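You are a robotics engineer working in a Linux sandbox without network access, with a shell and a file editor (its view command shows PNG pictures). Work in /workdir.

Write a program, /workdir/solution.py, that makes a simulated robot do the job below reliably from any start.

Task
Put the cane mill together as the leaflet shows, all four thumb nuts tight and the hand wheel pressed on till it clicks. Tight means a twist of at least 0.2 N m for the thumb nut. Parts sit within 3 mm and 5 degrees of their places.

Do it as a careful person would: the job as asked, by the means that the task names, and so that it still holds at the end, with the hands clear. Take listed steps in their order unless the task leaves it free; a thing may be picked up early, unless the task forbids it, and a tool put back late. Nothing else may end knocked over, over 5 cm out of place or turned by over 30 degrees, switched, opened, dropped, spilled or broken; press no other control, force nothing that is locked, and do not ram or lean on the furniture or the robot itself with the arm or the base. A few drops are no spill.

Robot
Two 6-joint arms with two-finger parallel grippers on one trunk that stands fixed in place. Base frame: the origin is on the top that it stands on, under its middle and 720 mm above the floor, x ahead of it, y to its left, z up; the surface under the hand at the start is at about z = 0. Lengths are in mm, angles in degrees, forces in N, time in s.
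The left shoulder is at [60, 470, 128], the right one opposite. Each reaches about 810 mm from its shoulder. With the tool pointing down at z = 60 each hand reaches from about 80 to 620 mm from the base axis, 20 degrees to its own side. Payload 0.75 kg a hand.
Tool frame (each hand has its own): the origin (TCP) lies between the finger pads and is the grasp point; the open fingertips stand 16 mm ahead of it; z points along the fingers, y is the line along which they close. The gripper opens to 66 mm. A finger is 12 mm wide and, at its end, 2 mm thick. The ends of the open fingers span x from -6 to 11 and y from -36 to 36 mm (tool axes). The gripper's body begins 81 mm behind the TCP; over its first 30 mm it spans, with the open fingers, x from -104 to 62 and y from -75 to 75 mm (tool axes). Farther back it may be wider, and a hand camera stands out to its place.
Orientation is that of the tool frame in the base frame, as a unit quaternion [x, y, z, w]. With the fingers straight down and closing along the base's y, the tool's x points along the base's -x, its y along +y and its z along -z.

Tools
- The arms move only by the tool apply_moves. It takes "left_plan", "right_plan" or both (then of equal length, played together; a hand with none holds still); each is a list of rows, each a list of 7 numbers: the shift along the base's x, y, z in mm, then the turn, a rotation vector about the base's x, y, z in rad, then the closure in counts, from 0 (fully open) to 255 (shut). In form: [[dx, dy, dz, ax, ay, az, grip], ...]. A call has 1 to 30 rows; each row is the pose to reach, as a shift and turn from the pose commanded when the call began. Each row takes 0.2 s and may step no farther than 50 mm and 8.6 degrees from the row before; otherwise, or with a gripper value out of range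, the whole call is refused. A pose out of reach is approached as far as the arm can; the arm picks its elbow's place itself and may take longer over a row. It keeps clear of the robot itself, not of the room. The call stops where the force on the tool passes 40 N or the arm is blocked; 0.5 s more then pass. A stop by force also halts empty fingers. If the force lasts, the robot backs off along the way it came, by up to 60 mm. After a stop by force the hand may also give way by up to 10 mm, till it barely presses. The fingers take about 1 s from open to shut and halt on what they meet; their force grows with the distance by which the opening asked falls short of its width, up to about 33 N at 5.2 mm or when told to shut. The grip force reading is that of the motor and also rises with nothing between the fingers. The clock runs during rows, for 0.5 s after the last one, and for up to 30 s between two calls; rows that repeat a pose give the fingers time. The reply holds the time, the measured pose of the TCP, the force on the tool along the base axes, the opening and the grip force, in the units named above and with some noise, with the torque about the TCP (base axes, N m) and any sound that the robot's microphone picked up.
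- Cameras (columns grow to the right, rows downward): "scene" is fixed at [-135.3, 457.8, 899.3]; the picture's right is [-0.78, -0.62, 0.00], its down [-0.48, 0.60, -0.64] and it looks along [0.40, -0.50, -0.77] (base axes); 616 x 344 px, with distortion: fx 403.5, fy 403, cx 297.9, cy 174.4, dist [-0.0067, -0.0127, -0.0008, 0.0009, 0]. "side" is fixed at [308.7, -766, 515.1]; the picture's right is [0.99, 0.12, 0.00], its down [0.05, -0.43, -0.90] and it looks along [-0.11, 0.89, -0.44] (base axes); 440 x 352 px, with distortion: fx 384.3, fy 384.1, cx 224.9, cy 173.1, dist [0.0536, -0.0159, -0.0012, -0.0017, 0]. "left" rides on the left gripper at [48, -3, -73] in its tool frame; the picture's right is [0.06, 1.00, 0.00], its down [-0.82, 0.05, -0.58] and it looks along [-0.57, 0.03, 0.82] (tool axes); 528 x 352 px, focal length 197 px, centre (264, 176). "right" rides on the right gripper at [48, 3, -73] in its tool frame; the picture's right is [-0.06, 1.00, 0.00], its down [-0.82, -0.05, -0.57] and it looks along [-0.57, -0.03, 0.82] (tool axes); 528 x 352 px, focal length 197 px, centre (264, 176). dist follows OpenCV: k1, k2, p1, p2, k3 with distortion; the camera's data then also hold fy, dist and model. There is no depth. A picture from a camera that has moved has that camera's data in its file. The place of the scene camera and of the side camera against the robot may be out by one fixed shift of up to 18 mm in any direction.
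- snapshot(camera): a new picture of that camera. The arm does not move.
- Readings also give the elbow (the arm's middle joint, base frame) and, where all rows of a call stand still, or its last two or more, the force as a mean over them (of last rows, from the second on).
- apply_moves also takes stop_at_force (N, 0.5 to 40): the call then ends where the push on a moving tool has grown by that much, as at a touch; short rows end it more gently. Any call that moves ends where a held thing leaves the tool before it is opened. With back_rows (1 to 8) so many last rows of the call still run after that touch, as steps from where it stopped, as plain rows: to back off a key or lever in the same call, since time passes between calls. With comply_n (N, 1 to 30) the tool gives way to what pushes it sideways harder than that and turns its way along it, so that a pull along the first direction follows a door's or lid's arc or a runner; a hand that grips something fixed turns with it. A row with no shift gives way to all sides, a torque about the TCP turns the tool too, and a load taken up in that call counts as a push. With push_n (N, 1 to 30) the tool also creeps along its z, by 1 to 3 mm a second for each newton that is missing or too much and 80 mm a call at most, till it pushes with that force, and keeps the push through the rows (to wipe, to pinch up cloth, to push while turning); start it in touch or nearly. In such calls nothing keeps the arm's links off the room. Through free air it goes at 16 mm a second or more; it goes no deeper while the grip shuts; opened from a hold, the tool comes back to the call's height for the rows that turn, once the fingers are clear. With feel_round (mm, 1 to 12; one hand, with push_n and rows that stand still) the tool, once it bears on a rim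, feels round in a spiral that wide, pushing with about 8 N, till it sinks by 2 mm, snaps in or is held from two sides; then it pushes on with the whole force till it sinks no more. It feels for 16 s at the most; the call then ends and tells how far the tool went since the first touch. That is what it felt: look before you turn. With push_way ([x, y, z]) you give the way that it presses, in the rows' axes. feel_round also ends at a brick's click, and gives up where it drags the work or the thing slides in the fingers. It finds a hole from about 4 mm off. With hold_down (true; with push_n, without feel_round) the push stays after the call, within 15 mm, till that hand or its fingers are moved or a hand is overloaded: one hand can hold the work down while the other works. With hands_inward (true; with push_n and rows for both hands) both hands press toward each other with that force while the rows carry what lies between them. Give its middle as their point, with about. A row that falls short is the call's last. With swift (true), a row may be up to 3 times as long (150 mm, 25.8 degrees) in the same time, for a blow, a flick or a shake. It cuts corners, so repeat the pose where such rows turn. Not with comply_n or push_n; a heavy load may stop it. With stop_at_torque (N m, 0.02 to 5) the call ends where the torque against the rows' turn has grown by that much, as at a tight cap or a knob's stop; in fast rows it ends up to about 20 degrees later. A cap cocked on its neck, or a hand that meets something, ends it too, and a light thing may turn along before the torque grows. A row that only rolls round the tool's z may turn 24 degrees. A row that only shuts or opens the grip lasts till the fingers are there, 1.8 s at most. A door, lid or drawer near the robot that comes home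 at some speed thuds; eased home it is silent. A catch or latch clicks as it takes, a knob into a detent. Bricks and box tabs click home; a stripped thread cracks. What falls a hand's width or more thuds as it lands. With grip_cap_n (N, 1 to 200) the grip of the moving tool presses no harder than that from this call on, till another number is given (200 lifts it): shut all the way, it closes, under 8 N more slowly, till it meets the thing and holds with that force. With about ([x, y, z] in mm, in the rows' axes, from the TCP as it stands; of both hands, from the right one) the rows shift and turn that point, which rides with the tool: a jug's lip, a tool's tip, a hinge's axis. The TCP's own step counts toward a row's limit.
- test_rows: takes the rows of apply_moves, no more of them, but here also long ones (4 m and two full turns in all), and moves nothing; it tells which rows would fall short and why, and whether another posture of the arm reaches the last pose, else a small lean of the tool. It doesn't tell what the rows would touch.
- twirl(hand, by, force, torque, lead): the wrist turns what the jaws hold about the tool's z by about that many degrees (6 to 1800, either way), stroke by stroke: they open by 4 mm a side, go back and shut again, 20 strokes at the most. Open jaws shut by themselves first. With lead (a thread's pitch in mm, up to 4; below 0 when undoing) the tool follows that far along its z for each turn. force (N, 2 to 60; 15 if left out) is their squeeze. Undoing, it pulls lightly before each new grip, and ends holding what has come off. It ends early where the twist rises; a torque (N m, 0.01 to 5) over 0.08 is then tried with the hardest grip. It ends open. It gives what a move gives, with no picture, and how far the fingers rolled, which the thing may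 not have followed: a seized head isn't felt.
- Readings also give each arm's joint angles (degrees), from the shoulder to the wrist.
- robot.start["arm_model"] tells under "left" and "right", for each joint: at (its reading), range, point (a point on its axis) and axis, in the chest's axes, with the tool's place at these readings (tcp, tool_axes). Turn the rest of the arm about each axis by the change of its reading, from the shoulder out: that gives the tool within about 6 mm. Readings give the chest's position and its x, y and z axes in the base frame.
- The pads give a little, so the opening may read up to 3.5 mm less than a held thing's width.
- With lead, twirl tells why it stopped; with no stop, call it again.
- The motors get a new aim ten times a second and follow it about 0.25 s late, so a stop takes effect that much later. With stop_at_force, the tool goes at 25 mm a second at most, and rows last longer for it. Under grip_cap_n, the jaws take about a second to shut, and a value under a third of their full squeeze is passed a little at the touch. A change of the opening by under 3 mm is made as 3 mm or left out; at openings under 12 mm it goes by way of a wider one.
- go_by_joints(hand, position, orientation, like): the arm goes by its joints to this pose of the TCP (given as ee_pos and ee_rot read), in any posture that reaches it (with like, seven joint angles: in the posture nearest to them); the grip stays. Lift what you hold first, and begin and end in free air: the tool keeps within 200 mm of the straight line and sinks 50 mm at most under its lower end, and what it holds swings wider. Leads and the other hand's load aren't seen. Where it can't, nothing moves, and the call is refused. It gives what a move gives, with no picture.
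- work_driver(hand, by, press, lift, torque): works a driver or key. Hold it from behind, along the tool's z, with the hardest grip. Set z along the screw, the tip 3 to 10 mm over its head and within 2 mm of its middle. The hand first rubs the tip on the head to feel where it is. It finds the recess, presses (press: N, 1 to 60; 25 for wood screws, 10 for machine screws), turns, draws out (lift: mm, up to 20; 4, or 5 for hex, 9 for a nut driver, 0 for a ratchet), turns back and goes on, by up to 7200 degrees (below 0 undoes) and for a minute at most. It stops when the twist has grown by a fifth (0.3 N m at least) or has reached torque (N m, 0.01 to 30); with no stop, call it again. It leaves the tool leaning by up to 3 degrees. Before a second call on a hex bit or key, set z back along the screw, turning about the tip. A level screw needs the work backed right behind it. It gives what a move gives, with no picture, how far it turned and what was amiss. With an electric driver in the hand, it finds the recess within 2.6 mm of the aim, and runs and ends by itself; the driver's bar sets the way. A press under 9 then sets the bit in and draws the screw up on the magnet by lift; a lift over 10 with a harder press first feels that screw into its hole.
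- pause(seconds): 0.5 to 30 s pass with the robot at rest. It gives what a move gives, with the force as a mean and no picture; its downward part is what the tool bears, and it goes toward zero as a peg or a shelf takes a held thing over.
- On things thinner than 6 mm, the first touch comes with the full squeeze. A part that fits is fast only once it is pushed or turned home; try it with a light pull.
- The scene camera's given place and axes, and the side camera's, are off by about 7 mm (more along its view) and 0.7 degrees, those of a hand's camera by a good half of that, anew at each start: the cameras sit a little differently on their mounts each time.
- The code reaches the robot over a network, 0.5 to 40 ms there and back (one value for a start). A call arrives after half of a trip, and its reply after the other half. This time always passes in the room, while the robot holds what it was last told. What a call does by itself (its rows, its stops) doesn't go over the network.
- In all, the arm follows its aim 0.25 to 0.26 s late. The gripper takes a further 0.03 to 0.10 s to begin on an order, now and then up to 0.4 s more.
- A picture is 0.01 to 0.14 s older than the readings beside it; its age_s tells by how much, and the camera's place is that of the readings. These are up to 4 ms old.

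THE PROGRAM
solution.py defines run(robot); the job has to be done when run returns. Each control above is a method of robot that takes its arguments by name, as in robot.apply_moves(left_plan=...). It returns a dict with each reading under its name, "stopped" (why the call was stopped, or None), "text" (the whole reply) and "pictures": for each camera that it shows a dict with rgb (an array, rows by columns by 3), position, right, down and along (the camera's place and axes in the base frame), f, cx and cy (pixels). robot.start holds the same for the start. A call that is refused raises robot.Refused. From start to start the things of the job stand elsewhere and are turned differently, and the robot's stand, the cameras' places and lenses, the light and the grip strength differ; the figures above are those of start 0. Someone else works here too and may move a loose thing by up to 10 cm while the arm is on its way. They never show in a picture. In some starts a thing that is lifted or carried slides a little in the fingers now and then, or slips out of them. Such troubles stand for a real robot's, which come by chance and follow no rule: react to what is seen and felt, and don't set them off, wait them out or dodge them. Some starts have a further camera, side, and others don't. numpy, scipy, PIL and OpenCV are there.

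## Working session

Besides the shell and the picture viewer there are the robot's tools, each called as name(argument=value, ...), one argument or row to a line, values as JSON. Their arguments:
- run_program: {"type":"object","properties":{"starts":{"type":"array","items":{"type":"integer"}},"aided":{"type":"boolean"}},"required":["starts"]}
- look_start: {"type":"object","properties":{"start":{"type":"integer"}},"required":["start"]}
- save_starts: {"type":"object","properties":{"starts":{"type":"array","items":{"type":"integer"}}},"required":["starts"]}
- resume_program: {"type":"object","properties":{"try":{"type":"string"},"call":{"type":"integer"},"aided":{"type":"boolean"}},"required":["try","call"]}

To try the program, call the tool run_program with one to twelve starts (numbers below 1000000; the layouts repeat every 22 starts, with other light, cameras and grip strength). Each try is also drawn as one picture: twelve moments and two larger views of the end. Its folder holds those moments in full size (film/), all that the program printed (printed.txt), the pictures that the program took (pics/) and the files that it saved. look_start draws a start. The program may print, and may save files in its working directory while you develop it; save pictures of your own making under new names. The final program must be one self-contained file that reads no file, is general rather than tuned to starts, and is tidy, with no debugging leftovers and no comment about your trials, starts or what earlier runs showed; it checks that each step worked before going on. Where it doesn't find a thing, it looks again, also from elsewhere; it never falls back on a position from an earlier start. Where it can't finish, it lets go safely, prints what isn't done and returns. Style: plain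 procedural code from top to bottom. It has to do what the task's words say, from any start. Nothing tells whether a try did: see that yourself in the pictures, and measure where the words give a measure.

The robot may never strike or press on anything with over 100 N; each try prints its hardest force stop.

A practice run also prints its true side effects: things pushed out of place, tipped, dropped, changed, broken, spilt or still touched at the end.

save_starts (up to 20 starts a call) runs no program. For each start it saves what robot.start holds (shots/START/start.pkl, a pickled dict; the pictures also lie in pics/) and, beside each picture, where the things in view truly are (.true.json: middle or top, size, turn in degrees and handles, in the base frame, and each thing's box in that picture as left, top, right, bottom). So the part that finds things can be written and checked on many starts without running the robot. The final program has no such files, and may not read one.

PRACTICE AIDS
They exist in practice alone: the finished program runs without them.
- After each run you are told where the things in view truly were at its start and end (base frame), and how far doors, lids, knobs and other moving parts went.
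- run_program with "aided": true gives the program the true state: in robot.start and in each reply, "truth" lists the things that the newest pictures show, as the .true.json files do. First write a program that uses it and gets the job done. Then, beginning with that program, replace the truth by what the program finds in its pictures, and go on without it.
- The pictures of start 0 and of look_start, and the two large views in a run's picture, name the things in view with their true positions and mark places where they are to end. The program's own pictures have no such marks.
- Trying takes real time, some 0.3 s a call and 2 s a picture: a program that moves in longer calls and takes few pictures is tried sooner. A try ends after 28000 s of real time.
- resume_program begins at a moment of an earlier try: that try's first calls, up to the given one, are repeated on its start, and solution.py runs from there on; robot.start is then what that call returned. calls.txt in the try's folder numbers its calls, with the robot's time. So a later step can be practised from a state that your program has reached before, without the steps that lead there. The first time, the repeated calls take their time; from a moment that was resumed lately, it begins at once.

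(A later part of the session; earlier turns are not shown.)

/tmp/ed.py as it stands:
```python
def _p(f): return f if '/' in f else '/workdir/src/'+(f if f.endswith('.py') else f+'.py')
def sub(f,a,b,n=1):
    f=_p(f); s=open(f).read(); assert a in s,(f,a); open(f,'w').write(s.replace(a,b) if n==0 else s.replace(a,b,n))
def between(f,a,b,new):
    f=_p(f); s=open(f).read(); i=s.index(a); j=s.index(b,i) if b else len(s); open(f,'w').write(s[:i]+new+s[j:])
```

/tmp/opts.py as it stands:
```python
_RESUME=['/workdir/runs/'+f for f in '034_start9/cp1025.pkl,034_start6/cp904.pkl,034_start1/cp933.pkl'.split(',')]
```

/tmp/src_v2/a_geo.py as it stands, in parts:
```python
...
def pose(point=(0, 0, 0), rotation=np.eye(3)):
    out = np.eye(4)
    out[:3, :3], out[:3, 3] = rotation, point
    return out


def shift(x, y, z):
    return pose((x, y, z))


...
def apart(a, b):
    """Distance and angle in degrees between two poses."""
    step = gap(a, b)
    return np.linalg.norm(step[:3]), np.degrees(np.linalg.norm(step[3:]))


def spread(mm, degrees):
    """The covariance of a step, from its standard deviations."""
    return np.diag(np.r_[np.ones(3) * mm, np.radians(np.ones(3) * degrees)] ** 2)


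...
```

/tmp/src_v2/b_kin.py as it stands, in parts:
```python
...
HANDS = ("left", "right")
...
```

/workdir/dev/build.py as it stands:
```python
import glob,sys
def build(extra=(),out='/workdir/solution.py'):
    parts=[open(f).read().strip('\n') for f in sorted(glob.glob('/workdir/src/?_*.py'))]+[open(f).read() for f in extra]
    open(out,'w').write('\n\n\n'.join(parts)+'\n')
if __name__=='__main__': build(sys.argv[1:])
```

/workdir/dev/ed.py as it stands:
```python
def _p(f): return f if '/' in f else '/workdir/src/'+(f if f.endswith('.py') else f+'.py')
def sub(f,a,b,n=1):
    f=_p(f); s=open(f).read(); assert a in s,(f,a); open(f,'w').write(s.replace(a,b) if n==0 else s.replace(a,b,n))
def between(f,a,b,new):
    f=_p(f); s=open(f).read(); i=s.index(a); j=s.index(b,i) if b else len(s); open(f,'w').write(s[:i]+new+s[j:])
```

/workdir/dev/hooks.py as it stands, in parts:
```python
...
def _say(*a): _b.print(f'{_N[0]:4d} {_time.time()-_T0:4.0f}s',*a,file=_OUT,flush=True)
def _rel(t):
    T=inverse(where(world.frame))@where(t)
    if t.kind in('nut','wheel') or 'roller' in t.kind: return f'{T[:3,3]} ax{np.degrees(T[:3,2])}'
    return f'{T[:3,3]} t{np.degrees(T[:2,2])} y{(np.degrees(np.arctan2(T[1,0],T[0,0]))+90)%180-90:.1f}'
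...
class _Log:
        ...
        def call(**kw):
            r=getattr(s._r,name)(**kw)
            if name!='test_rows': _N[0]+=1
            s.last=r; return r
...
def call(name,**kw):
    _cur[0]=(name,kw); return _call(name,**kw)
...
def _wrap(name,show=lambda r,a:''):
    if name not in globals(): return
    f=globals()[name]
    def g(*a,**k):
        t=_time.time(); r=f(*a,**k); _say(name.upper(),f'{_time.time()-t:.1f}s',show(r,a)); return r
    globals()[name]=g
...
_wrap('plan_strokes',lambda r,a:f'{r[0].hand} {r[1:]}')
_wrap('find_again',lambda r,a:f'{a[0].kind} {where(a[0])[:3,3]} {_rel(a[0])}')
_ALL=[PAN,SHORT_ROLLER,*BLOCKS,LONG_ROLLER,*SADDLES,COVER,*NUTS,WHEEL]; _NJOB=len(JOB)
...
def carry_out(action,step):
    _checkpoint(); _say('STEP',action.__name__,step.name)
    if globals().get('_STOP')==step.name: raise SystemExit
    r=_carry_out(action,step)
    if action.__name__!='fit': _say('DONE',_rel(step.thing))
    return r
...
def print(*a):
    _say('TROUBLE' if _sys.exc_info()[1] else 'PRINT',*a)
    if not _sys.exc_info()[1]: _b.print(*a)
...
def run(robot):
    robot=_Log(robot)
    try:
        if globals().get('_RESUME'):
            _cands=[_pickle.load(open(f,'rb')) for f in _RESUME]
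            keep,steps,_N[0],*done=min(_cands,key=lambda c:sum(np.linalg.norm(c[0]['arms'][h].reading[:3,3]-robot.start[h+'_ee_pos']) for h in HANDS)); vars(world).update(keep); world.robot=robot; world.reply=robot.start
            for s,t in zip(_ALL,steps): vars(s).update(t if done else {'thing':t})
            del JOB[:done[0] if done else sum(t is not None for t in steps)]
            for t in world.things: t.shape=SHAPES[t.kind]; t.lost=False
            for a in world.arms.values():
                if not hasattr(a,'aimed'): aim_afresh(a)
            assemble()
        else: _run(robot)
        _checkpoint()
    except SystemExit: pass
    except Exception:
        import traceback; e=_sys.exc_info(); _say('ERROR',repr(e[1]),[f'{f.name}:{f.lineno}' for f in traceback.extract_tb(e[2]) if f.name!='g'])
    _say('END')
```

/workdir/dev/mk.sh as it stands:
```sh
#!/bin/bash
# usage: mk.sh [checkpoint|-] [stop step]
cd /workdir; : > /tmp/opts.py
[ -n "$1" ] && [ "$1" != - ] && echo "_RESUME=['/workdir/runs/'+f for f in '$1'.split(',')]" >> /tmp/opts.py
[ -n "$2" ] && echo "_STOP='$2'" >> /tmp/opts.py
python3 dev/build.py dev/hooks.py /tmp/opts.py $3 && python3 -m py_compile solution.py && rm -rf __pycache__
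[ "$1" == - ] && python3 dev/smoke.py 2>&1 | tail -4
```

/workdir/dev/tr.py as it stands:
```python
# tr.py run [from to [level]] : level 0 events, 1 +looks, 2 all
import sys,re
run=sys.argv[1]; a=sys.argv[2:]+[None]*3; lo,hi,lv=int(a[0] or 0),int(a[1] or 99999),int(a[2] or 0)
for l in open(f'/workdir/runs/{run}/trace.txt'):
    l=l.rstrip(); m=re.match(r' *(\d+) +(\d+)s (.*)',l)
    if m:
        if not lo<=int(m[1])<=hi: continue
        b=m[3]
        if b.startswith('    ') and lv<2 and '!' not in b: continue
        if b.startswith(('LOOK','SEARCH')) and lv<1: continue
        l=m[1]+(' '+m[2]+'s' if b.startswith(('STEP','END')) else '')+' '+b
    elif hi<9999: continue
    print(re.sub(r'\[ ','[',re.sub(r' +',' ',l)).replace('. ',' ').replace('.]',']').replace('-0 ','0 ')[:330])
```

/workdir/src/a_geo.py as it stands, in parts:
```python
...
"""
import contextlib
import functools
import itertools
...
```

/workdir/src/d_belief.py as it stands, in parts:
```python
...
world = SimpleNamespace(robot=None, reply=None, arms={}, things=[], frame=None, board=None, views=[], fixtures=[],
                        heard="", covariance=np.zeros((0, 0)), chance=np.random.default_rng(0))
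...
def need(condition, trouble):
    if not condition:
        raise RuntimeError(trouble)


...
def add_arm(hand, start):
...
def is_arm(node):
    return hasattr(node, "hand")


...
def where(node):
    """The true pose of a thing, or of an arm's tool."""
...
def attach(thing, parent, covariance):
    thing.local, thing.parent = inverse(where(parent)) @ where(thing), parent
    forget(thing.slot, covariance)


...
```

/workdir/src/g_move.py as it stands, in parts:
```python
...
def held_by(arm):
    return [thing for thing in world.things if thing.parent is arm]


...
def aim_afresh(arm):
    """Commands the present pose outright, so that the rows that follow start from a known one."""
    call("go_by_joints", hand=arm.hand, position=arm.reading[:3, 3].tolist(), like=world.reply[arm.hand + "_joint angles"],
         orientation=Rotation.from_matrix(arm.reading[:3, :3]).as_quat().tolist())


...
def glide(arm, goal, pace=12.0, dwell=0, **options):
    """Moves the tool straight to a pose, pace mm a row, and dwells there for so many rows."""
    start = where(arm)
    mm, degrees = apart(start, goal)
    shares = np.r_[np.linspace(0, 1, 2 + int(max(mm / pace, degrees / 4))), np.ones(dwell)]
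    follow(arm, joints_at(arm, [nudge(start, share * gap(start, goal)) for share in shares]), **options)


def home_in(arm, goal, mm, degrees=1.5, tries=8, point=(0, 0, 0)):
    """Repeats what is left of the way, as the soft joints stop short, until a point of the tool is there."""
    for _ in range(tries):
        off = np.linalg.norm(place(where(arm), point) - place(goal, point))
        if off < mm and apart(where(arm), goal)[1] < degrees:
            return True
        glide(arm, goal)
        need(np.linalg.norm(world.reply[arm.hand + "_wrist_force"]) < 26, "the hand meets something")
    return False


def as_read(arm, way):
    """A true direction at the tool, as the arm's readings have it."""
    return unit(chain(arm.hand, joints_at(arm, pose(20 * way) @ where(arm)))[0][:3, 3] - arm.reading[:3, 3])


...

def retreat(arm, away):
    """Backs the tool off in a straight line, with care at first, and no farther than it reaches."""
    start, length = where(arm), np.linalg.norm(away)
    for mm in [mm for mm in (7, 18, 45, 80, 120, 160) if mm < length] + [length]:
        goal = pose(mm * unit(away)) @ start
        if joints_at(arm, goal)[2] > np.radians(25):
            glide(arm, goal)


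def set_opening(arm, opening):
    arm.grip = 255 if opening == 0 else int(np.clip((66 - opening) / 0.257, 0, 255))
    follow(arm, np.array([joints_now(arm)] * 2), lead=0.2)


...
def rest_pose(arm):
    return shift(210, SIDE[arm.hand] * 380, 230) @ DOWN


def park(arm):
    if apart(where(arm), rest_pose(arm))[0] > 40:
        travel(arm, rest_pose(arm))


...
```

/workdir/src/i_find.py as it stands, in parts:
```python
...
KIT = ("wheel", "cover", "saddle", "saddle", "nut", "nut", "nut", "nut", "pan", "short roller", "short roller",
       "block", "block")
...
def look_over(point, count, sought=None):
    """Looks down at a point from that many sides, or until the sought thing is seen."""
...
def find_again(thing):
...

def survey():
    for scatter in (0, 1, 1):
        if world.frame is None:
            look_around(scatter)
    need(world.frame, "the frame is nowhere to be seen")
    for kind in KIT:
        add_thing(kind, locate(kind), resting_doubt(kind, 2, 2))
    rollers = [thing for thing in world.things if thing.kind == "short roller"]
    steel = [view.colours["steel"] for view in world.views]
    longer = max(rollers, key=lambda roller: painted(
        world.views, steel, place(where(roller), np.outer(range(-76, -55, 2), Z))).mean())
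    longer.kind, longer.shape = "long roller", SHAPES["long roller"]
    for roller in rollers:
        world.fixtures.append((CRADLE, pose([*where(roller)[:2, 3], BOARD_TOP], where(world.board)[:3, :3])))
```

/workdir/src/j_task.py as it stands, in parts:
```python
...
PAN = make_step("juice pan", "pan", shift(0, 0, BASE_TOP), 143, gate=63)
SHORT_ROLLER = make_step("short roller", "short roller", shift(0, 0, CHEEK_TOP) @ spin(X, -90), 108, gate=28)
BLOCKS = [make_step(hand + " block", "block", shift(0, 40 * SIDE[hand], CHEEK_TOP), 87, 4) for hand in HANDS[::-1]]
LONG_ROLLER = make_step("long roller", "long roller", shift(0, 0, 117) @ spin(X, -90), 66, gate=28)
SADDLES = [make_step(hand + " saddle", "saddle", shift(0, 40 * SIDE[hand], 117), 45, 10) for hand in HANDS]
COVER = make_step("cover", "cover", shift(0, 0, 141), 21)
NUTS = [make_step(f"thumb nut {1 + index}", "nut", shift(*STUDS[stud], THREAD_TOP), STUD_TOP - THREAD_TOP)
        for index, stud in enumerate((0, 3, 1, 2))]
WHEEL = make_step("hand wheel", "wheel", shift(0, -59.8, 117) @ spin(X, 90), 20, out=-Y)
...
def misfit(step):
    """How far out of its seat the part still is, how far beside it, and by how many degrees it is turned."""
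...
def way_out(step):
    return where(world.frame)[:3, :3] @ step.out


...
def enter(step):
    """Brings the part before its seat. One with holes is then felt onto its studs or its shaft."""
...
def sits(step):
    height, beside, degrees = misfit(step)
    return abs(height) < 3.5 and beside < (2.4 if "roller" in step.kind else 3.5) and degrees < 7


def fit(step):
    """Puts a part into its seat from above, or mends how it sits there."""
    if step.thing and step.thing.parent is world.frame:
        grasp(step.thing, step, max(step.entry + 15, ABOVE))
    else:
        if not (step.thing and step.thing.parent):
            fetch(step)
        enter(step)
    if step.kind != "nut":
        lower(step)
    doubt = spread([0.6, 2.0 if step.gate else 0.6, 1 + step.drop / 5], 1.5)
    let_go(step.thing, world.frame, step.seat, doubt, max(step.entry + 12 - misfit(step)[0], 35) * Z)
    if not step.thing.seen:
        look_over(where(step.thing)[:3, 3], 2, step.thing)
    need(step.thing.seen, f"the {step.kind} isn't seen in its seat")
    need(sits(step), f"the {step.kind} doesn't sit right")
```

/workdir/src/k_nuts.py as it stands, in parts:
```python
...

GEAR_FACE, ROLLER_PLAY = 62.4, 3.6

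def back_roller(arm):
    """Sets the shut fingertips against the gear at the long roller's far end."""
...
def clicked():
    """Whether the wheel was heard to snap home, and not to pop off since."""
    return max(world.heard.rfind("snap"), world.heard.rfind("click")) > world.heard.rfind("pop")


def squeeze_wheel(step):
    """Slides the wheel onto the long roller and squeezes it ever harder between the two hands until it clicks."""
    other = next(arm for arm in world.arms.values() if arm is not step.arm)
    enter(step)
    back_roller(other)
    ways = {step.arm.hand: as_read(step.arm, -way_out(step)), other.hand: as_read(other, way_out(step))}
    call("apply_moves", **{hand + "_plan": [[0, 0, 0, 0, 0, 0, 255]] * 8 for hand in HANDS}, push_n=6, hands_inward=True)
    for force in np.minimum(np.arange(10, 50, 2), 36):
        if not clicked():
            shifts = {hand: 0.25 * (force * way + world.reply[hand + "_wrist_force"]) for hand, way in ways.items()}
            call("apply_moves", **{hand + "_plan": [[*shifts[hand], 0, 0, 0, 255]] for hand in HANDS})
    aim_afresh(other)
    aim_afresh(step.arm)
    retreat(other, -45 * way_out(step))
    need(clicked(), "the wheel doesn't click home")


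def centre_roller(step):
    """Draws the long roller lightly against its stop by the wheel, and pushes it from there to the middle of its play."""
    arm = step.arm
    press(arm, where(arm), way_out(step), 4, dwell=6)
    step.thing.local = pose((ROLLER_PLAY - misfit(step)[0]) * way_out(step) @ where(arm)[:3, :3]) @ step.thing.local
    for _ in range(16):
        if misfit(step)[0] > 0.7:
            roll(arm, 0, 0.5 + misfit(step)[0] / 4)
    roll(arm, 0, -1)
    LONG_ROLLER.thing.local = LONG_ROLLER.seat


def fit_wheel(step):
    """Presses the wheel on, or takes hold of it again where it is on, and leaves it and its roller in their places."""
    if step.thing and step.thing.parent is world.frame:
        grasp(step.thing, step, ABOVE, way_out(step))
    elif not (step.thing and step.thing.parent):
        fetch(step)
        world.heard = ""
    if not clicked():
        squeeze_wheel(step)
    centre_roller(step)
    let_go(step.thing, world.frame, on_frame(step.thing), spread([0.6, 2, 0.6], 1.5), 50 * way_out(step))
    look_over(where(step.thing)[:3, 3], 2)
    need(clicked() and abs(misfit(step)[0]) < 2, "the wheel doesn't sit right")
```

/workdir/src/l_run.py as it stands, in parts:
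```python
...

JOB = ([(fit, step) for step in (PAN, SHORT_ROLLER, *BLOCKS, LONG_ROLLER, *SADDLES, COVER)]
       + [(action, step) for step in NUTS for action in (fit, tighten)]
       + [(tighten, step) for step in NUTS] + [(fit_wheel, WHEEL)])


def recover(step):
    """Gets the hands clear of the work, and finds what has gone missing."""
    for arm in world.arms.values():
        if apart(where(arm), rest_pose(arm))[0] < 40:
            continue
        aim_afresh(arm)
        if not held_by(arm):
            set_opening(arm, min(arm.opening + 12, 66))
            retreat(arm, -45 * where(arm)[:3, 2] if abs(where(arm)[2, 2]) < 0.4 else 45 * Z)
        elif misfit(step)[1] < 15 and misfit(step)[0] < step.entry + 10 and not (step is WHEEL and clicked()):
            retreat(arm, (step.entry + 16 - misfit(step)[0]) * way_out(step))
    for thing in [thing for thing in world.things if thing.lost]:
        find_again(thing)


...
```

```bash
cd /workdir; python3 dev/tr.py 036_start9 1036 1300 2 | cut -c1-140 | sed 's/hands_i=True//; s/ ax\[.*\]//' | awk '{ if ($2=="l" && $3=="1") {sub(/ wh\[.*/,""); printf "%s | ", $0} else print }'
```

```text
1036 LOOK r wh+71* wh[-112.5 -258.8 45.9]
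1036 PICK_UP 8.0s None wheel right cost 2.7 grip 0.0 z[-3.7 57.2 -0.1] goal [267.6 -73.7 129.3] slip [0.7 0 -1.5 0 -0.1 4.1]
1037 r 30 [-63.5 105.4 122.9] F [0 1 0] w 25.5 wh[-169.5 -123.8 206.7]
1038 r 14 [139.7 47.1 -89.3] F [-3 -4 1] w 25.5 wh[-6.2 -91.7 112.1]
1039 LOOK r fr+65 bo+74 wh+72* nu+75 wh[-5.4 -92 115 ]
1040 r 1 [1.8 7.2 0.2] F [-2 -3 1] w 25.5 wh[-2.2 -85.2 112.9]
1041 r 1 [0.1 -4.7 5.6] F [4 4 -7] w 25.5 wh[-1.7 -85.1 116.5]
1042 r 1 [1.4 -2.5 0.4] F [4 3 -6] w 25.5 wh[-0.4 -87.5 117.4]
1043 LOOK r fr+63 bo+73 wh+72* nu+80 wh[0.3 -87.1 116 ]
1044 r 1 [0.5 7.8 4.2] F [-1 -2 -6] w 25.5 push_n=5 wh[1.1 -81.5 118.4]
1045 r 1 [-1.4 2.9 -9.1] F [-5 -7 4] w 25.5 push_n=5 wh[0.7 -77.7 117 ]
1046 r 1 [-1.3 2.9 1 ] F [-4 -6 4] w 25.5 push_n=5 wh[0.7 -74.8 116.9]
1047 r 1 [-0.4 3 7.7] F [0 -2 -5] w 25.5 push_n=5 wh[-0.1 -70.4 116.9]
1048 r 1 [-0.2 1.5 -9 ] F [-4 -4 2] w 25.5 push_n=5 wh[0.5 -66.1 116.9]
1049 LOOK r fr+70 bo+73 wh+72* wh[0 -67 117]
1050 l 1 [0.5 -1.4 2.8] F [-2 3 -4] w 38.4 | 1051 l 30 [-33.4 -274.6 -70.9] F [1 0 2] w 38.4 wh[0 -66.2 117 ]
1052 l 7 [43 -5.5 -42.1] F [2 0 2] w 38.4 wh[0 -66.1 117 ]
1053 LOOK l fr+72 sa+78 nu+65 nu+74 sh-31 lo-27 bl+79 wh[-0.1 -66.1 117 ]
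1054 l 1 [-2 -0.2 -0.1] F [1 0 2] w 0.0 | 1055 l 4 [7.7 -38.2 -3 ] F [-2 5 3] w 0.0 wh[-0.1 -65.8 117 ]
1056 l 1 [6.1 0.4 13.5] F [-2 1 -4] w 0.0 | 1057 l 1 [-2.4 4.7 -1.7] F [3 -4 -5] w 0.0 | 1058 l 2 [0.1 -18.4 -6.1] F [-2 8 2] w 0.0 wh[-0.1 -65.7 117 ]
1059 l 8 [0 0 0] F [-3 10 4] w 0.0 push_n=6  wh[0.2 -63.7 116.9]
1059 r 8 [0 0 0] F [-4 -7 3] w 25.5 push_n=6  wh[0.2 -63.7 116.9]
1060 l 1 [-0.5 0.1 1 ] F [-3 9 1] w 0.0 | 1060 r 1 [-1.1 0.6 0.7] F [-3 -7 2] w 25.5 wh[0.2 -63.7 116.9]
1061 l 1 [-0.5 -0.8 0.2] F [-3 12 2] w 0.0 | 1061 r 1 [-1 1.3 0.5] F [-1 -9 1] w 25.5 wh[0.3 -63.8 116.9]
1062 l 1 [-0.7 -0.6 0.4] F [-3 13 2] w 0.0 | 1062 r 1 [-0.5 1.2 0.3] F [-2 -14 1] w 25.5 wh[0.3 -63.7 116.9]
1063 l 1 [-0.6 -0.7 0.4] F [-2 16 1] w 0.0 | 1063 r 1 [-0.7 0.6 0.4] F [-1 -14 3] w 25.5 wh[0.4 -63.7 116.8]
1064 l 1 [-0.3 -0.6 0.3] F [-3 15 1] w 0.0 | 1064 r 1 [-0.7 0.9 0.7] F [-1 -17 1] w 25.5 wh[0.5 -63.7 116.8]
1065 l 1 [-0.5 -1.1 0.3] F [-3 17 2] w 0.0 | 1065 r 1 [-0.7 0.8 0.3] F [-2 -19 1] w 25.5 wh[0.6 -63.7 116.8]
1066 l 1 [-0.4 -1.2 0.5] F [-5 22 1] w 0.0 | 1066 r 1 [-0.9 0.7 0.3] F [-1 -20 0] w 25.5 wh[0.7 -63.6 116.9]
1067 l 1 [-0.9 -0.4 0.3] F [-5 25 1] w 0.0 | 1067 r 1 [-0.6 1.1 0.1] F [-1 -22 0] w 25.5 wh[0.7 -62.9 117.2] ! heard: snap
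1068 go_by l 1 [0 0 0] F [-2 8 6] w 0.0 wh[0.6 -61.6 117 ]
1069 go_by r 1 [0 0 0] F [0 0 6] w 25.4 wh[0.4 -61.4 117.1]
1070 l 1 [-0.3 9.9 3.3] F [3 -5 -4] w 0.0 | 1071 l 2 [0.7 11.6 3.9] F [2 -5 -4] w 0.0 wh[0.4 -61.4 117 ]
1072 l 3 [-2.4 26.8 1.5] F [3 -4 -4] w 0.0 wh[0.4 -61.4 117 ]
1073 l 1 [4.1 -2.7 -3.8] F [-4 2 3] w 0.0 | 1074 r 7 [0 0 0] F [2 9 4] w 25.4 push_n=4 wh[0.1 -62.8 117.2]
1075 r 1 [-0.2 1.4 0 ] F [1 6 5] w 25.4 wh[0.1 -63.4 117.1]
1076 r 1 [-0.2 1.4 0 ] F [1 3 5] w 25.4 wh[0.1 -63.4 117.2]
1077 r 1 [-0.2 1.4 0 ] F [0 0 5] w 25.4 wh[0.1 -63.4 117.2]
1078 r 1 [-0.2 1.4 0 ] F [-2 -5 7] w 25.4 wh[0.1 -63.3 117.1]
1079 r 1 [-0.2 1.4 0 ] F [-3 -6 5] w 25.4 wh[0.1 -62.5 117.2]
1080 r 1 [-0.1 1.2 0 ] F [-3 -6 6] w 25.4 wh[0.1 -62.1 117.2]
1081 r 1 [-0.1 1.1 0 ] F [-4 -9 7] w 25.4 wh[0.2 -61.6 117 ]
1082 r 1 [-0.1 0.9 0 ] F [-3 -8 7] w 25.4 wh[-0.1 -60.8 117 ]
1083 r 1 [-0.1 0.7 0 ] F [-5 -8 7] w 25.4 wh[0 -60.4 117 ]
1084 r 1 [0.1 -1 0 ] F [-2 -6 6] w 25.4 wh[0 -60.2 117.1]
1085 r 1 [0.1 1.9 -0.8] F [-4 -6 4] w 37.6 wh[-0.1 -58.6 110.1]
1086 r 1 [0.2 -9.1 2.4] F [3 4 -5] w 37.4 [265 -103.1 118.6]
1087 r 2 [1.9 -14.4 1.2] F [3 4 -5] w 37.4 [267 -117.7 119.3]
1088 r 3 [2.4 -27.1 0.5] F [5 3 -5] w 37.4 [269.2 -144.7 121.6]
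1089 r 1 [0.1 -5 -2.3] F [2 3 -2] w 37.4 [268.5 -149.3 121.3]
1090 LOOK r fr+73 bo+75 wh+75 sa+72
1090 LET_GO 3.4s wheel True [0.1 -58.1 117.3]
1091 l 30 [-66.9 205.6 76.4] F [-2 -2 -3] w 0.0 [162.6 300.8 202 ]
1092 l 7 [42.1 82.1 37.1] F [0 0 -4] w 0.0 [203.6 381.7 232.1]
1093 r 30 [-43.7 21 149.1] F [-5 -7 -4] w 37.4 [212.1 -126.7 270.6]
1094 r 9 [55.6 56.2 -16.9] F [-2 -5 -2] w 37.4 [267.7 -70.1 251.7]
1095 r 1 [2.2 0.5 -1.8] F [-4 -8 -4] w 66.0 [268.2 -68.6 249.3]
1096 LOOK r fr+80 bo+81 wh+65 nu+80 nu+84 nu+83 nu+81 co+70
1097 r 24 [-3.8 -3.6 12.5] F [5 8 3] w 66.0 [268 -69.4 253.8]
1098 r 1 [2.2 1.5 -2.4] F [1 2 -1] w 66.0 [268.1 -69.2 253.9]
1099 LOOK r fr+81 bo+83 wh+61 nu+73 nu+70 nu+79 nu+85 co+65
1099 DONE [0 -57.9 117.2]
1100 r 25 [-59.9 -316.8 -32.3] F [4 2 3] w 66.0 [207.9 -382.1 233.2]
1100 709s END
```

```bash
cd /workdir; cat > /tmp/e2.py <<'E'
import sys; sys.path.insert(0,'/workdir/dev')
from ed import *
sub('g_move','''def retreat(arm, away):''','''def force_on(arm):
    return np.array(world.reply[arm.hand + "_wrist_force"])


def bear(*pushes):
    """For each (arm, force) pair, shifts the arm's aim a little, so that it pushes more nearly with that force."""
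    call("apply_moves", **{arm.hand + "_plan": [[*(0.3 * (force + force_on(arm))), 0, 0, 0, arm.grip]]
                           for arm, force in pushes})


def retreat(arm, away):''')
sub('g_move','np.linalg.norm(world.reply[arm.hand + "_wrist_force"]) < 26','np.linalg.norm(force_on(arm)) < 26')
between('k_nuts','def squeeze_wheel(step):','def fit_wheel(step):','''def squeeze_wheel(step):
    """Slides the wheel onto the long roller and squeezes it ever harder between the two hands until it clicks."""
    arm, other = sorted(world.arms.values(), key=lambda arm: arm is not step.arm)
    enter(step)
    back_roller(other)
    inward, backing = as_read(arm, -way_out(step)), as_read(other, way_out(step))
    call("apply_moves", **{hand + "_plan": [[0, 0, 0, 0, 0, 0, 255]] * 8 for hand in HANDS}, push_n=6, hands_inward=True)
    for force in np.minimum(np.arange(10, 46, 2), 35):
        if not clicked():
            bear((arm, force * inward), (other, force * backing))
    for force in (12, 4, 0):
        bear((arm, force * inward), (other, force * backing))
    retreat(other, -45 * way_out(step))
    need(clicked(), "the wheel doesn't click home")


def centre_roller(step):
    """Pulls the wheel lightly until its roller meets the stop, and pushes it from there to the middle of its play."""
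    arm, inward = step.arm, as_read(step.arm, -way_out(step))
    for force in (6, 10, 10, 10, 10):
        bear((arm, -force * inward))
    step.thing.local = pose((ROLLER_PLAY - misfit(step)[0]) * way_out(step) @ where(arm)[:3, :3]) @ step.thing.local
    for _ in range(20):
        pushing = -force_on(arm) @ inward
        if misfit(step)[0] > 0.6 and pushing < 16:
            bear((arm, max(pushing + 2.5, 2) * inward))
    for _ in range(3):
        bear((arm, 0))
    LONG_ROLLER.thing.local = LONG_ROLLER.seat


''')
sub('j_task','''    need(step.thing.seen, f"the {step.kind} isn't seen in its seat")
    need(sits(step), f"the {step.kind} doesn't sit right")''','''    step.thing.lost = not step.thing.seen
    need(step.thing.seen, f"the {step.kind} isn't seen in its seat")
    need(sits(step), f"the {step.kind} doesn't sit right")


def found_on_way_in(step):
    """Whether a part that went missing near its seat is in it, or caught on its way in."""
    thing = step.thing
    for height, doubt in ((0, 2), (step.entry / 2, step.entry / 3)) if misfit(step)[1] < 30 else ():
        attach(thing, world.frame, spread(1 + doubt * abs(step.out), 2))
        thing.local = pose(height * step.out) @ step.seat
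        look_over(where(thing)[:3, 3], 3, thing)
        if thing.seen:
            thing.lost = False
            return True
    return False''')
between('l_run','def recover(step):',None,'''def attempt(action, *arguments, **options):
    """Tells whether the action went through, and prints the trouble if it didn't."""
    try:
        action(*arguments, **options)
        return True
    except (RuntimeError, ValueError, world.robot.Refused) as trouble:
        print("Trouble:", str(trouble).split(";")[0])
        return False


def draw_back(step):
    """Gets the hands clear of the work; a part that isn't fast yet comes along."""
    for arm in world.arms.values():
        if apart(where(arm), rest_pose(arm))[0] > 40:
            aim_afresh(arm)
            if not held_by(arm):
                set_opening(arm, min(arm.opening + 12, 66))
                retreat(arm, -45 * where(arm)[:3, 2] if abs(where(arm)[2, 2]) < 0.4 else 45 * Z)
            elif misfit(step)[1] < 15 and misfit(step)[0] < step.entry + 10 and not (step is WHEEL and clicked()):
                retreat(arm, (step.entry + 16 - misfit(step)[0]) * way_out(step))


def recover(step):
    """Draws back, and finds what has gone missing."""
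    draw_back(step)
    for thing in [thing for thing in world.things if thing.lost]:
        if not (thing is step.thing and found_on_way_in(step)):
            find_again(thing)


def carry_out(action, step):
    return attempt(action, step) or any(attempt(recover, step) and attempt(action, step) for _ in range(7))


def let_go_safely(step):
    """Puts a part that is still held back where it was taken, or else down where it is."""
    attempt(draw_back, step)
    thing = step.thing
    if thing and is_arm(thing.parent) and not (step is WHEEL and clicked()):
        if not attempt(set_down, thing, thing.home) and is_arm(thing.parent):
            attempt(glide, thing.parent, shift(0, 0, -where(thing)[2, 3]) @ where(thing.parent), stop_at_force=12)
    if thing and is_arm(thing.parent):
        attempt(let_go, thing, None, where(thing), spread(5, 5), -45 * where(thing.parent)[:3, 2])


def assemble():
    while JOB and carry_out(*JOB[0]):
        JOB.pop(0)
    if JOB:
        let_go_safely(JOB[0][1])


def unfold():
    """Takes the hands up and back from wherever they begin, and parks them."""
    for arm in world.arms.values():
        x, y, z = arm.reading[:3, 3]
        glide(arm, pose([min(x, 240), y, max(z, 250)], arm.reading[:3, :3]), 25)
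    for arm in world.arms.values():
        park(arm)
        aim_afresh(arm)


def run(robot):
    world.robot, world.reply = robot, robot.start
    for hand in HANDS:
        add_arm(hand, robot.start)
    if any(attempt(unfold) for _ in range(3)) and any(attempt(survey) for _ in range(3)):
        assemble()
    for arm in world.arms.values():
        attempt(park, arm)
    undone = [step.name for _, step in JOB] or [step.name for step in STACK if not sits(step)]
    print("Not done: " + ", ".join(dict.fromkeys(undone)) if undone else "The mill is put together.")
''')
sub('l_run','''JOB = ([(fit, step) for step in (PAN, SHORT_ROLLER, *BLOCKS, LONG_ROLLER, *SADDLES, COVER)]
       + [(action, step) for step in NUTS for action in (fit, tighten)]
''','''STACK = [PAN, SHORT_ROLLER, *BLOCKS, LONG_ROLLER, *SADDLES, COVER]
JOB = ([(fit, step) for step in STACK] + [(action, step) for step in NUTS for action in (fit, tighten)]
''')
sub('a_geo','import contextlib\n','')
sub('i_find','''    for kind in KIT:
        add_thing''','''    for kind in KIT[len(world.things) - 2:]:
        add_thing''')
sub('i_find','''def survey():
''','''def survey():
    """Finds the frame and the parts that aren't known yet, and tells the long roller from the short one."""
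''')
s=open('/workdir/dev/hooks.py').read()
s=s.replace("if action.__name__!='fit': _say","if action.__name__!='fit' and step.thing: _say")
s=s.replace("            assemble()\n","            assemble()\n            for a in world.arms.values(): park(a)\n")
s=s.replace("_wrap('find_again'","_wrap('found_on_way_in',lambda r,a:f'{r} {_rel(a[0].thing)}')\n_wrap('find_again'")
s=s.replace("_say('TROUBLE' if _sys.exc_info()[1] else 'PRINT',*a)","_say(*(('TROUBLE',*a[1:]) if _sys.exc_info()[1] else ('PRINT',*a)))")
open('/workdir/dev/hooks.py','w').write(s)
E
python3 /tmp/e2.py; dev/mk.sh -; dev/mk.sh 034_start9/cp1025.pkl,034_start6/cp904.pkl,034_start1/cp933.pkl; cat dev/smoke.py | head -30
```

```text
undefined: set()
smoke ok []
# runs solution.py against an ideal robot until the second snapshot; checks names too
import pickle,runpy,os,copy,numpy as np,ast,builtins,tempfile
from scipy.spatial.transform import Rotation as R
src=open('/workdir/solution.py').read(); tree=ast.parse(src)
defined=set(dir(builtins))
for n in ast.walk(tree):
    if isinstance(n,(ast.FunctionDef,ast.ClassDef)): defined.add(n.name)
    elif isinstance(n,ast.arg): defined.add(n.arg)
    elif isinstance(n,ast.Name) and isinstance(n.ctx,ast.Store): defined.add(n.id)
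    elif isinstance(n,ast.alias): defined.add((n.asname or n.name).split('.')[0])
    elif isinstance(n,ast.ExceptHandler) and n.name: defined.add(n.name)
print('undefined:',{n.id for n in ast.walk(tree) if isinstance(n,ast.Name) and n.id not in defined}-{'_RESUME'})
os.chdir(tempfile.mkdtemp())
class Robot:
    class Refused(Exception): pass
    start=pickle.load(open('/workdir/shots/1/start.pkl','rb')); now=dict(start,text='',stopped=None); shots=0
    def apply_moves(s,**k):
        s.now=dict(s.now)
        for h in('left','right'):
            if h+'_plan' in k:
                r=np.array(k[h+'_plan'][-1],float); s.now[h+'_ee_pos']=np.array(s.now[h+'_ee_pos'])+r[:3]
                s.now[h+'_ee_rot']=(R.from_rotvec(r[3:6])*R.from_quat(s.now[h+'_ee_rot'])).as_quat()
        return s.now
    def go_by_joints(s,**k): return s.now
    def snapshot(s,camera):
        s.shots+=1
        if s.shots>1: raise SystemExit
        return s.start
try: runpy.run_path('/workdir/solution.py')['run'](Robot())
except SystemExit: pass
```

resume_program(
  try="034_start9",
  call=1025,
)

```text
start 9: the program ran to its end; ended at 1440 s after 84 calls; force stops 0; side effects: none; picture: runs/037_start9/film.png
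truly, at the start (base frame, mm): cane mill frame middle [262.0, -13.0, 93.0], turned -86.0 degrees; short roller middle [93.0, 203.0, 35.0], turned 4.0 degrees; long roller middle [167.0, 206.0, 35.0], turned 4.0 degrees; juice pan middle [282.0, 148.0, 24.0], turned -86.0 degrees; nylon block middle [278.0, 278.0, 33.0], turned -86.0 degrees; brass saddle middle [302.0, -163.0, 24.0], turned -86.0 degrees; nylon block middle [282.0, 224.0, 33.0], turned -86.0 degrees; brass saddle middle [168.0, -172.0, 24.0], turned -86.0 degrees; mill cover middle [312.0, -266.0, 23.0], turned -86.0 degrees; thumb nut middle [115.0, 67.0, 20.0], turned -86.0 degrees; thumb nut middle [119.0, 7.0, 20.0], turned -86.0 degrees; thumb nut middle [123.0, -53.0, 20.0], turned -86.0 degrees; thumb nut middle [127.0, -113.0, 20.0], turned -86.0 degrees; hand wheel middle [170.0, -277.0, 41.0], turned -86.0 degrees; cane mill leaflet middle [492.0, 31.0, 333.0], turned -91.0 degrees; cane mill board middle [217.0, -16.0, 12.0], turned -86.0 degrees
truly, at the end (base frame, mm): cane mill frame middle [262.0, -13.0, 93.0], turned -86.0 degrees; short roller middle [262.0, -9.0, 86.0], turned 4.0 degrees; long roller middle [263.0, -20.0, 128.0], turned 4.0 degrees; juice pan middle [261.0, -11.0, 44.0], turned -87.0 degrees; nylon block middle [259.0, 27.0, 108.0], turned -86.0 degrees; brass saddle middle [260.0, 27.0, 141.0], turned 94.0 degrees; nylon block middle [265.0, -53.0, 108.0], turned -86.0 degrees; brass saddle middle [265.0, -54.0, 141.0], turned -86.0 degrees; mill cover middle [263.0, -12.0, 164.0], turned -86.0 degrees; thumb nut middle [232.0, 25.0, 165.0], turned 36.0 degrees; thumb nut middle [286.0, 29.0, 165.0], turned -178.0 degrees; thumb nut middle [238.0, -55.0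, 165.0], turned -124.0 degrees; thumb nut middle [292.0, -51.0, 165.0], turned 126.0 degrees; hand wheel middle [266.0, -101.0, 128.0], turned -176.0 degrees; cane mill board middle [217.0, -16.0, 12.0], turned -86.0 degrees
```

```bash
cd /workdir; python3 dev/tr.py 037_start9 1056 1300 2 | cut -c1-140 | sed 's/hands_i=True//; s/ ax\[.*\]//' | awk '{ if ($2=="l" && $3=="1") {sub(/ wh\[.*/,""); printf "%s | ", $0} else print }' | head -48
```

```text
1056 l 2 [-3.8 -14.5 -8.6] F [-2 4 2] w 0.0 wh[0.6 -66.2 117.1]
1057 l 1 [1.6 -0.4 11.8] F [-1 2 -5] w 0.0 | 1058 l 8 [0 0 0] F [-3 9 -2] w 0.0 push_n=6  wh[0.5 -63.8 117 ]
1058 r 8 [0 0 0] F [-3 -4 2] w 25.5 push_n=6  wh[0.5 -63.8 117 ]
1059 l 1 [-0.7 -0.3 -0.6] F [-1 10 -2] w 0.0 | 1059 r 1 [-1.2 1.7 0.5] F [-2 -7 2] w 25.5 wh[0.6 -63.8 117 ]
1060 l 1 [-0.1 -0.6 -0.6] F [-2 10 0] w 0.0 | 1060 r 1 [-1 1.5 0.7] F [-2 -10 2] w 25.5 wh[0.7 -63.8 117 ]
1061 l 1 [-0.4 -1.2 -0.1] F [-3 14 0] w 0.0 | 1061 r 1 [-1 1.1 0.5] F [-2 -13 0] w 25.5 wh[0.8 -63.7 117 ]
1062 l 1 [-0.6 -0.5 -0.1] F [-3 16 1] w 0.0 | 1062 r 1 [-1 0.9 0.2] F [-2 -16 2] w 25.5 wh[1 -63.8 117 ]
1063 l 1 [-0.7 -0.4 0.2] F [-3 16 1] w 0.0 | 1063 r 1 [-0.9 0.5 0.6] F [-1 -18 -2] w 25.5 wh[1.1 -63.7 117.1]
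1064 l 1 [-0.6 -1.3 0.2] F [-4 20 1] w 0.0 | 1064 r 1 [-0.8 0.6 -0.5] F [-1 -18 1] w 25.5 wh[1.2 -63.6 117.1]
1065 l 1 [-1 -0.7 0.3] F [-3 22 0] w 0.0 | 1065 r 1 [-0.7 1.2 0.3] F [-2 -22 1] w 25.5 wh[1.2 -63.4 116.9]
1066 l 1 [-0.6 -0.6 0.1] F [-5 23 0] w 0.0 | 1066 r 1 [-1.3 0.5 0.4] F [-1 -22 0] w 25.5 wh[1.4 -63.3 116.9]
1067 l 1 [-1 -0.9 -0.2] F [-4 29 1] w 0.0 | 1067 r 1 [-0.9 1.1 0.1] F [0 -22 1] w 25.5 wh[1.3 -62.6 117.6] ! heard: snap
1068 l 1 [-1.2 5.2 0.2] F [2 12 -4] w 0.0 | 1068 r 1 [-0.4 -3.2 0.4] F [2 -14 -1] w 25.5 wh[1.4 -62.6 117.6]
1069 l 1 [0.8 2.4 -1.3] F [2 3 -1] w 0.0 | 1069 r 1 [0.7 -3.1 -0.4] F [3 -5 -3] w 25.5 wh[1.1 -62.5 117.6]
1070 l 1 [0.6 0.8 -0.4] F [2 1 -2] w 0.0 | 1070 r 1 [1 -1.4 -0.9] F [4 0 -3] w 25.5 wh[1 -62.5 117.6]
1071 l 1 [0.2 12.2 -3.1] F [3 -3 -4] w 0.0 | 1072 l 2 [3.2 12.6 0.6] F [2 -5 -5] w 0.0 wh[0.8 -62.3 117.4]
1073 l 3 [-0.9 26.8 0.7] F [2 -4 -5] w 0.0 wh[0.7 -62.3 117.3]
1074 l 1 [3 -3.4 -6.1] F [-4 3 2] w 0.0 | 1075 r 1 [1.4 -1.4 -0.9] F [2 1 -1] w 25.5 wh[0.7 -62.2 117.3]
1076 r 1 [0.8 -2.6 -0.2] F [4 10 -2] w 25.5 wh[0.7 -62.4 117.3]
1077 r 1 [1.5 -0.1 -0.8] F [2 8 0] w 25.5 wh[0.6 -62.5 117.3]
1078 r 1 [0.8 -0.7 0.1] F [2 9 0] w 25.5 wh[0.5 -62.5 117.3]
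1079 r 1 [0.7 -0.2 0.1] F [1 9 0] w 25.5 wh[0.5 -62.6 117.3]
1080 r 1 [0.3 3.2 0 ] F [-2 3 0] w 25.5 wh[0.5 -63.4 117.4]
1081 r 1 [-0.6 1.4 -0.1] F [-2 -3 1] w 25.5 wh[0.5 -63.5 117.4]
1082 r 1 [-0.7 0.7 0.3] F [-2 -4 0] w 25.5 wh[0.5 -63.4 117.4]
1083 r 1 [-0.9 0.7 0 ] F [-1 -3 2] w 25.5 wh[0.6 -63.4 117.4]
1084 r 1 [-0.3 0.7 0.5] F [-2 -4 0] w 25.5 wh[0.6 -63.3 117.4]
1085 r 1 [-0.6 0.7 0 ] F [-1 -5 2] w 25.5 wh[0.6 -62.8 117.4]
1086 r 1 [-0.4 0.7 0.5] F [-1 -5 0] w 25.5 wh[0.4 -62 117.3]
1087 r 1 [-0.4 0.7 -0.1] F [-1 -6 1] w 25.5 wh[0.4 -61.6 117.4]
1088 r 1 [-0.5 0.7 0.2] F [-1 -6 2] w 25.5 wh[0.5 -61 117.4]
1089 r 1 [-0.4 0.7 0.5] F [-1 -6 0] w 25.5 wh[0.4 -60.6 117.4]
1090 r 1 [-0.4 0.7 -0.1] F [0 -6 -1] w 25.5 wh[0.6 -59.9 117.3]
1091 r 1 [-0.1 -1.9 -0.4] F [2 -2 -3] w 25.5 wh[0.6 -59.8 117.3]
1092 r 1 [0.7 -0.5 -0.8] F [2 -1 0] w 25.5 wh[0.6 -59.8 117.3]
1093 r 1 [0.5 -0.2 -0.1] F [0 -1 0] w 25.5 wh[0.6 -59.8 117.3]
1094 r 1 [-0.3 -2.1 2.3] F [2 1 -3] w 37.4 wh[-1.6 -59.4 117 ]
1095 r 1 [-0.7 -9.8 3.3] F [4 4 -4] w 37.4 [261.7 -107.7 128.7]
1096 r 1 [1.9 -12.1 -0.8] F [4 3 -5] w 37.4 [264 -120.2 129.3]
1097 r 3 [2.8 -26.7 0 ] F [4 3 -4] w 37.4 [266.3 -146.7 129.9]
1098 r 1 [1 -5 -9] F [1 2 1] w 37.4 [267.9 -151.5 127.2]
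1099 LOOK r fr+74 bo+79 wh+74 sa+72
1099 LET_GO 2.8s wheel True [0 -58.2 117.4]
1100 l 30 [-68.3 199 69 ] F [-1 0 -4] w 0.0 [159.5 292.6 198.3]
1101 l 8 [47.9 92.4 40.9] F [-1 -1 -4] w 0.0 [204.2 384.3 232 ]
1102 r 30 [-41.3 21.2 150.1] F [-4 -7 -5] w 37.4 [212 -127.9 273.6]
1103 r 9 [56.3 56.8 -16.6] F [-4 -8 -4] w 37.4 [267.9 -72.1 254.6]
1104 r 1 [2.2 0.5 -1.7] F [-6 -10 -5] w 65.5 [268.8 -70.8 252.1]
```

```bash
cd /workdir; sed -i 's/GEAR_FACE, ROLLER_PLAY = 62.4, 3.6/GEAR_FACE, ROLLER_PLAY = 62.4, 2.9/' src/k_nuts.py; dev/mk.sh -; df -h /workdir | tail -1; du -sh runs
```

```text
undefined: set()
smoke ok []
/dev/vda        252G  5.0G   77G   7% /
1.9G	runs
```

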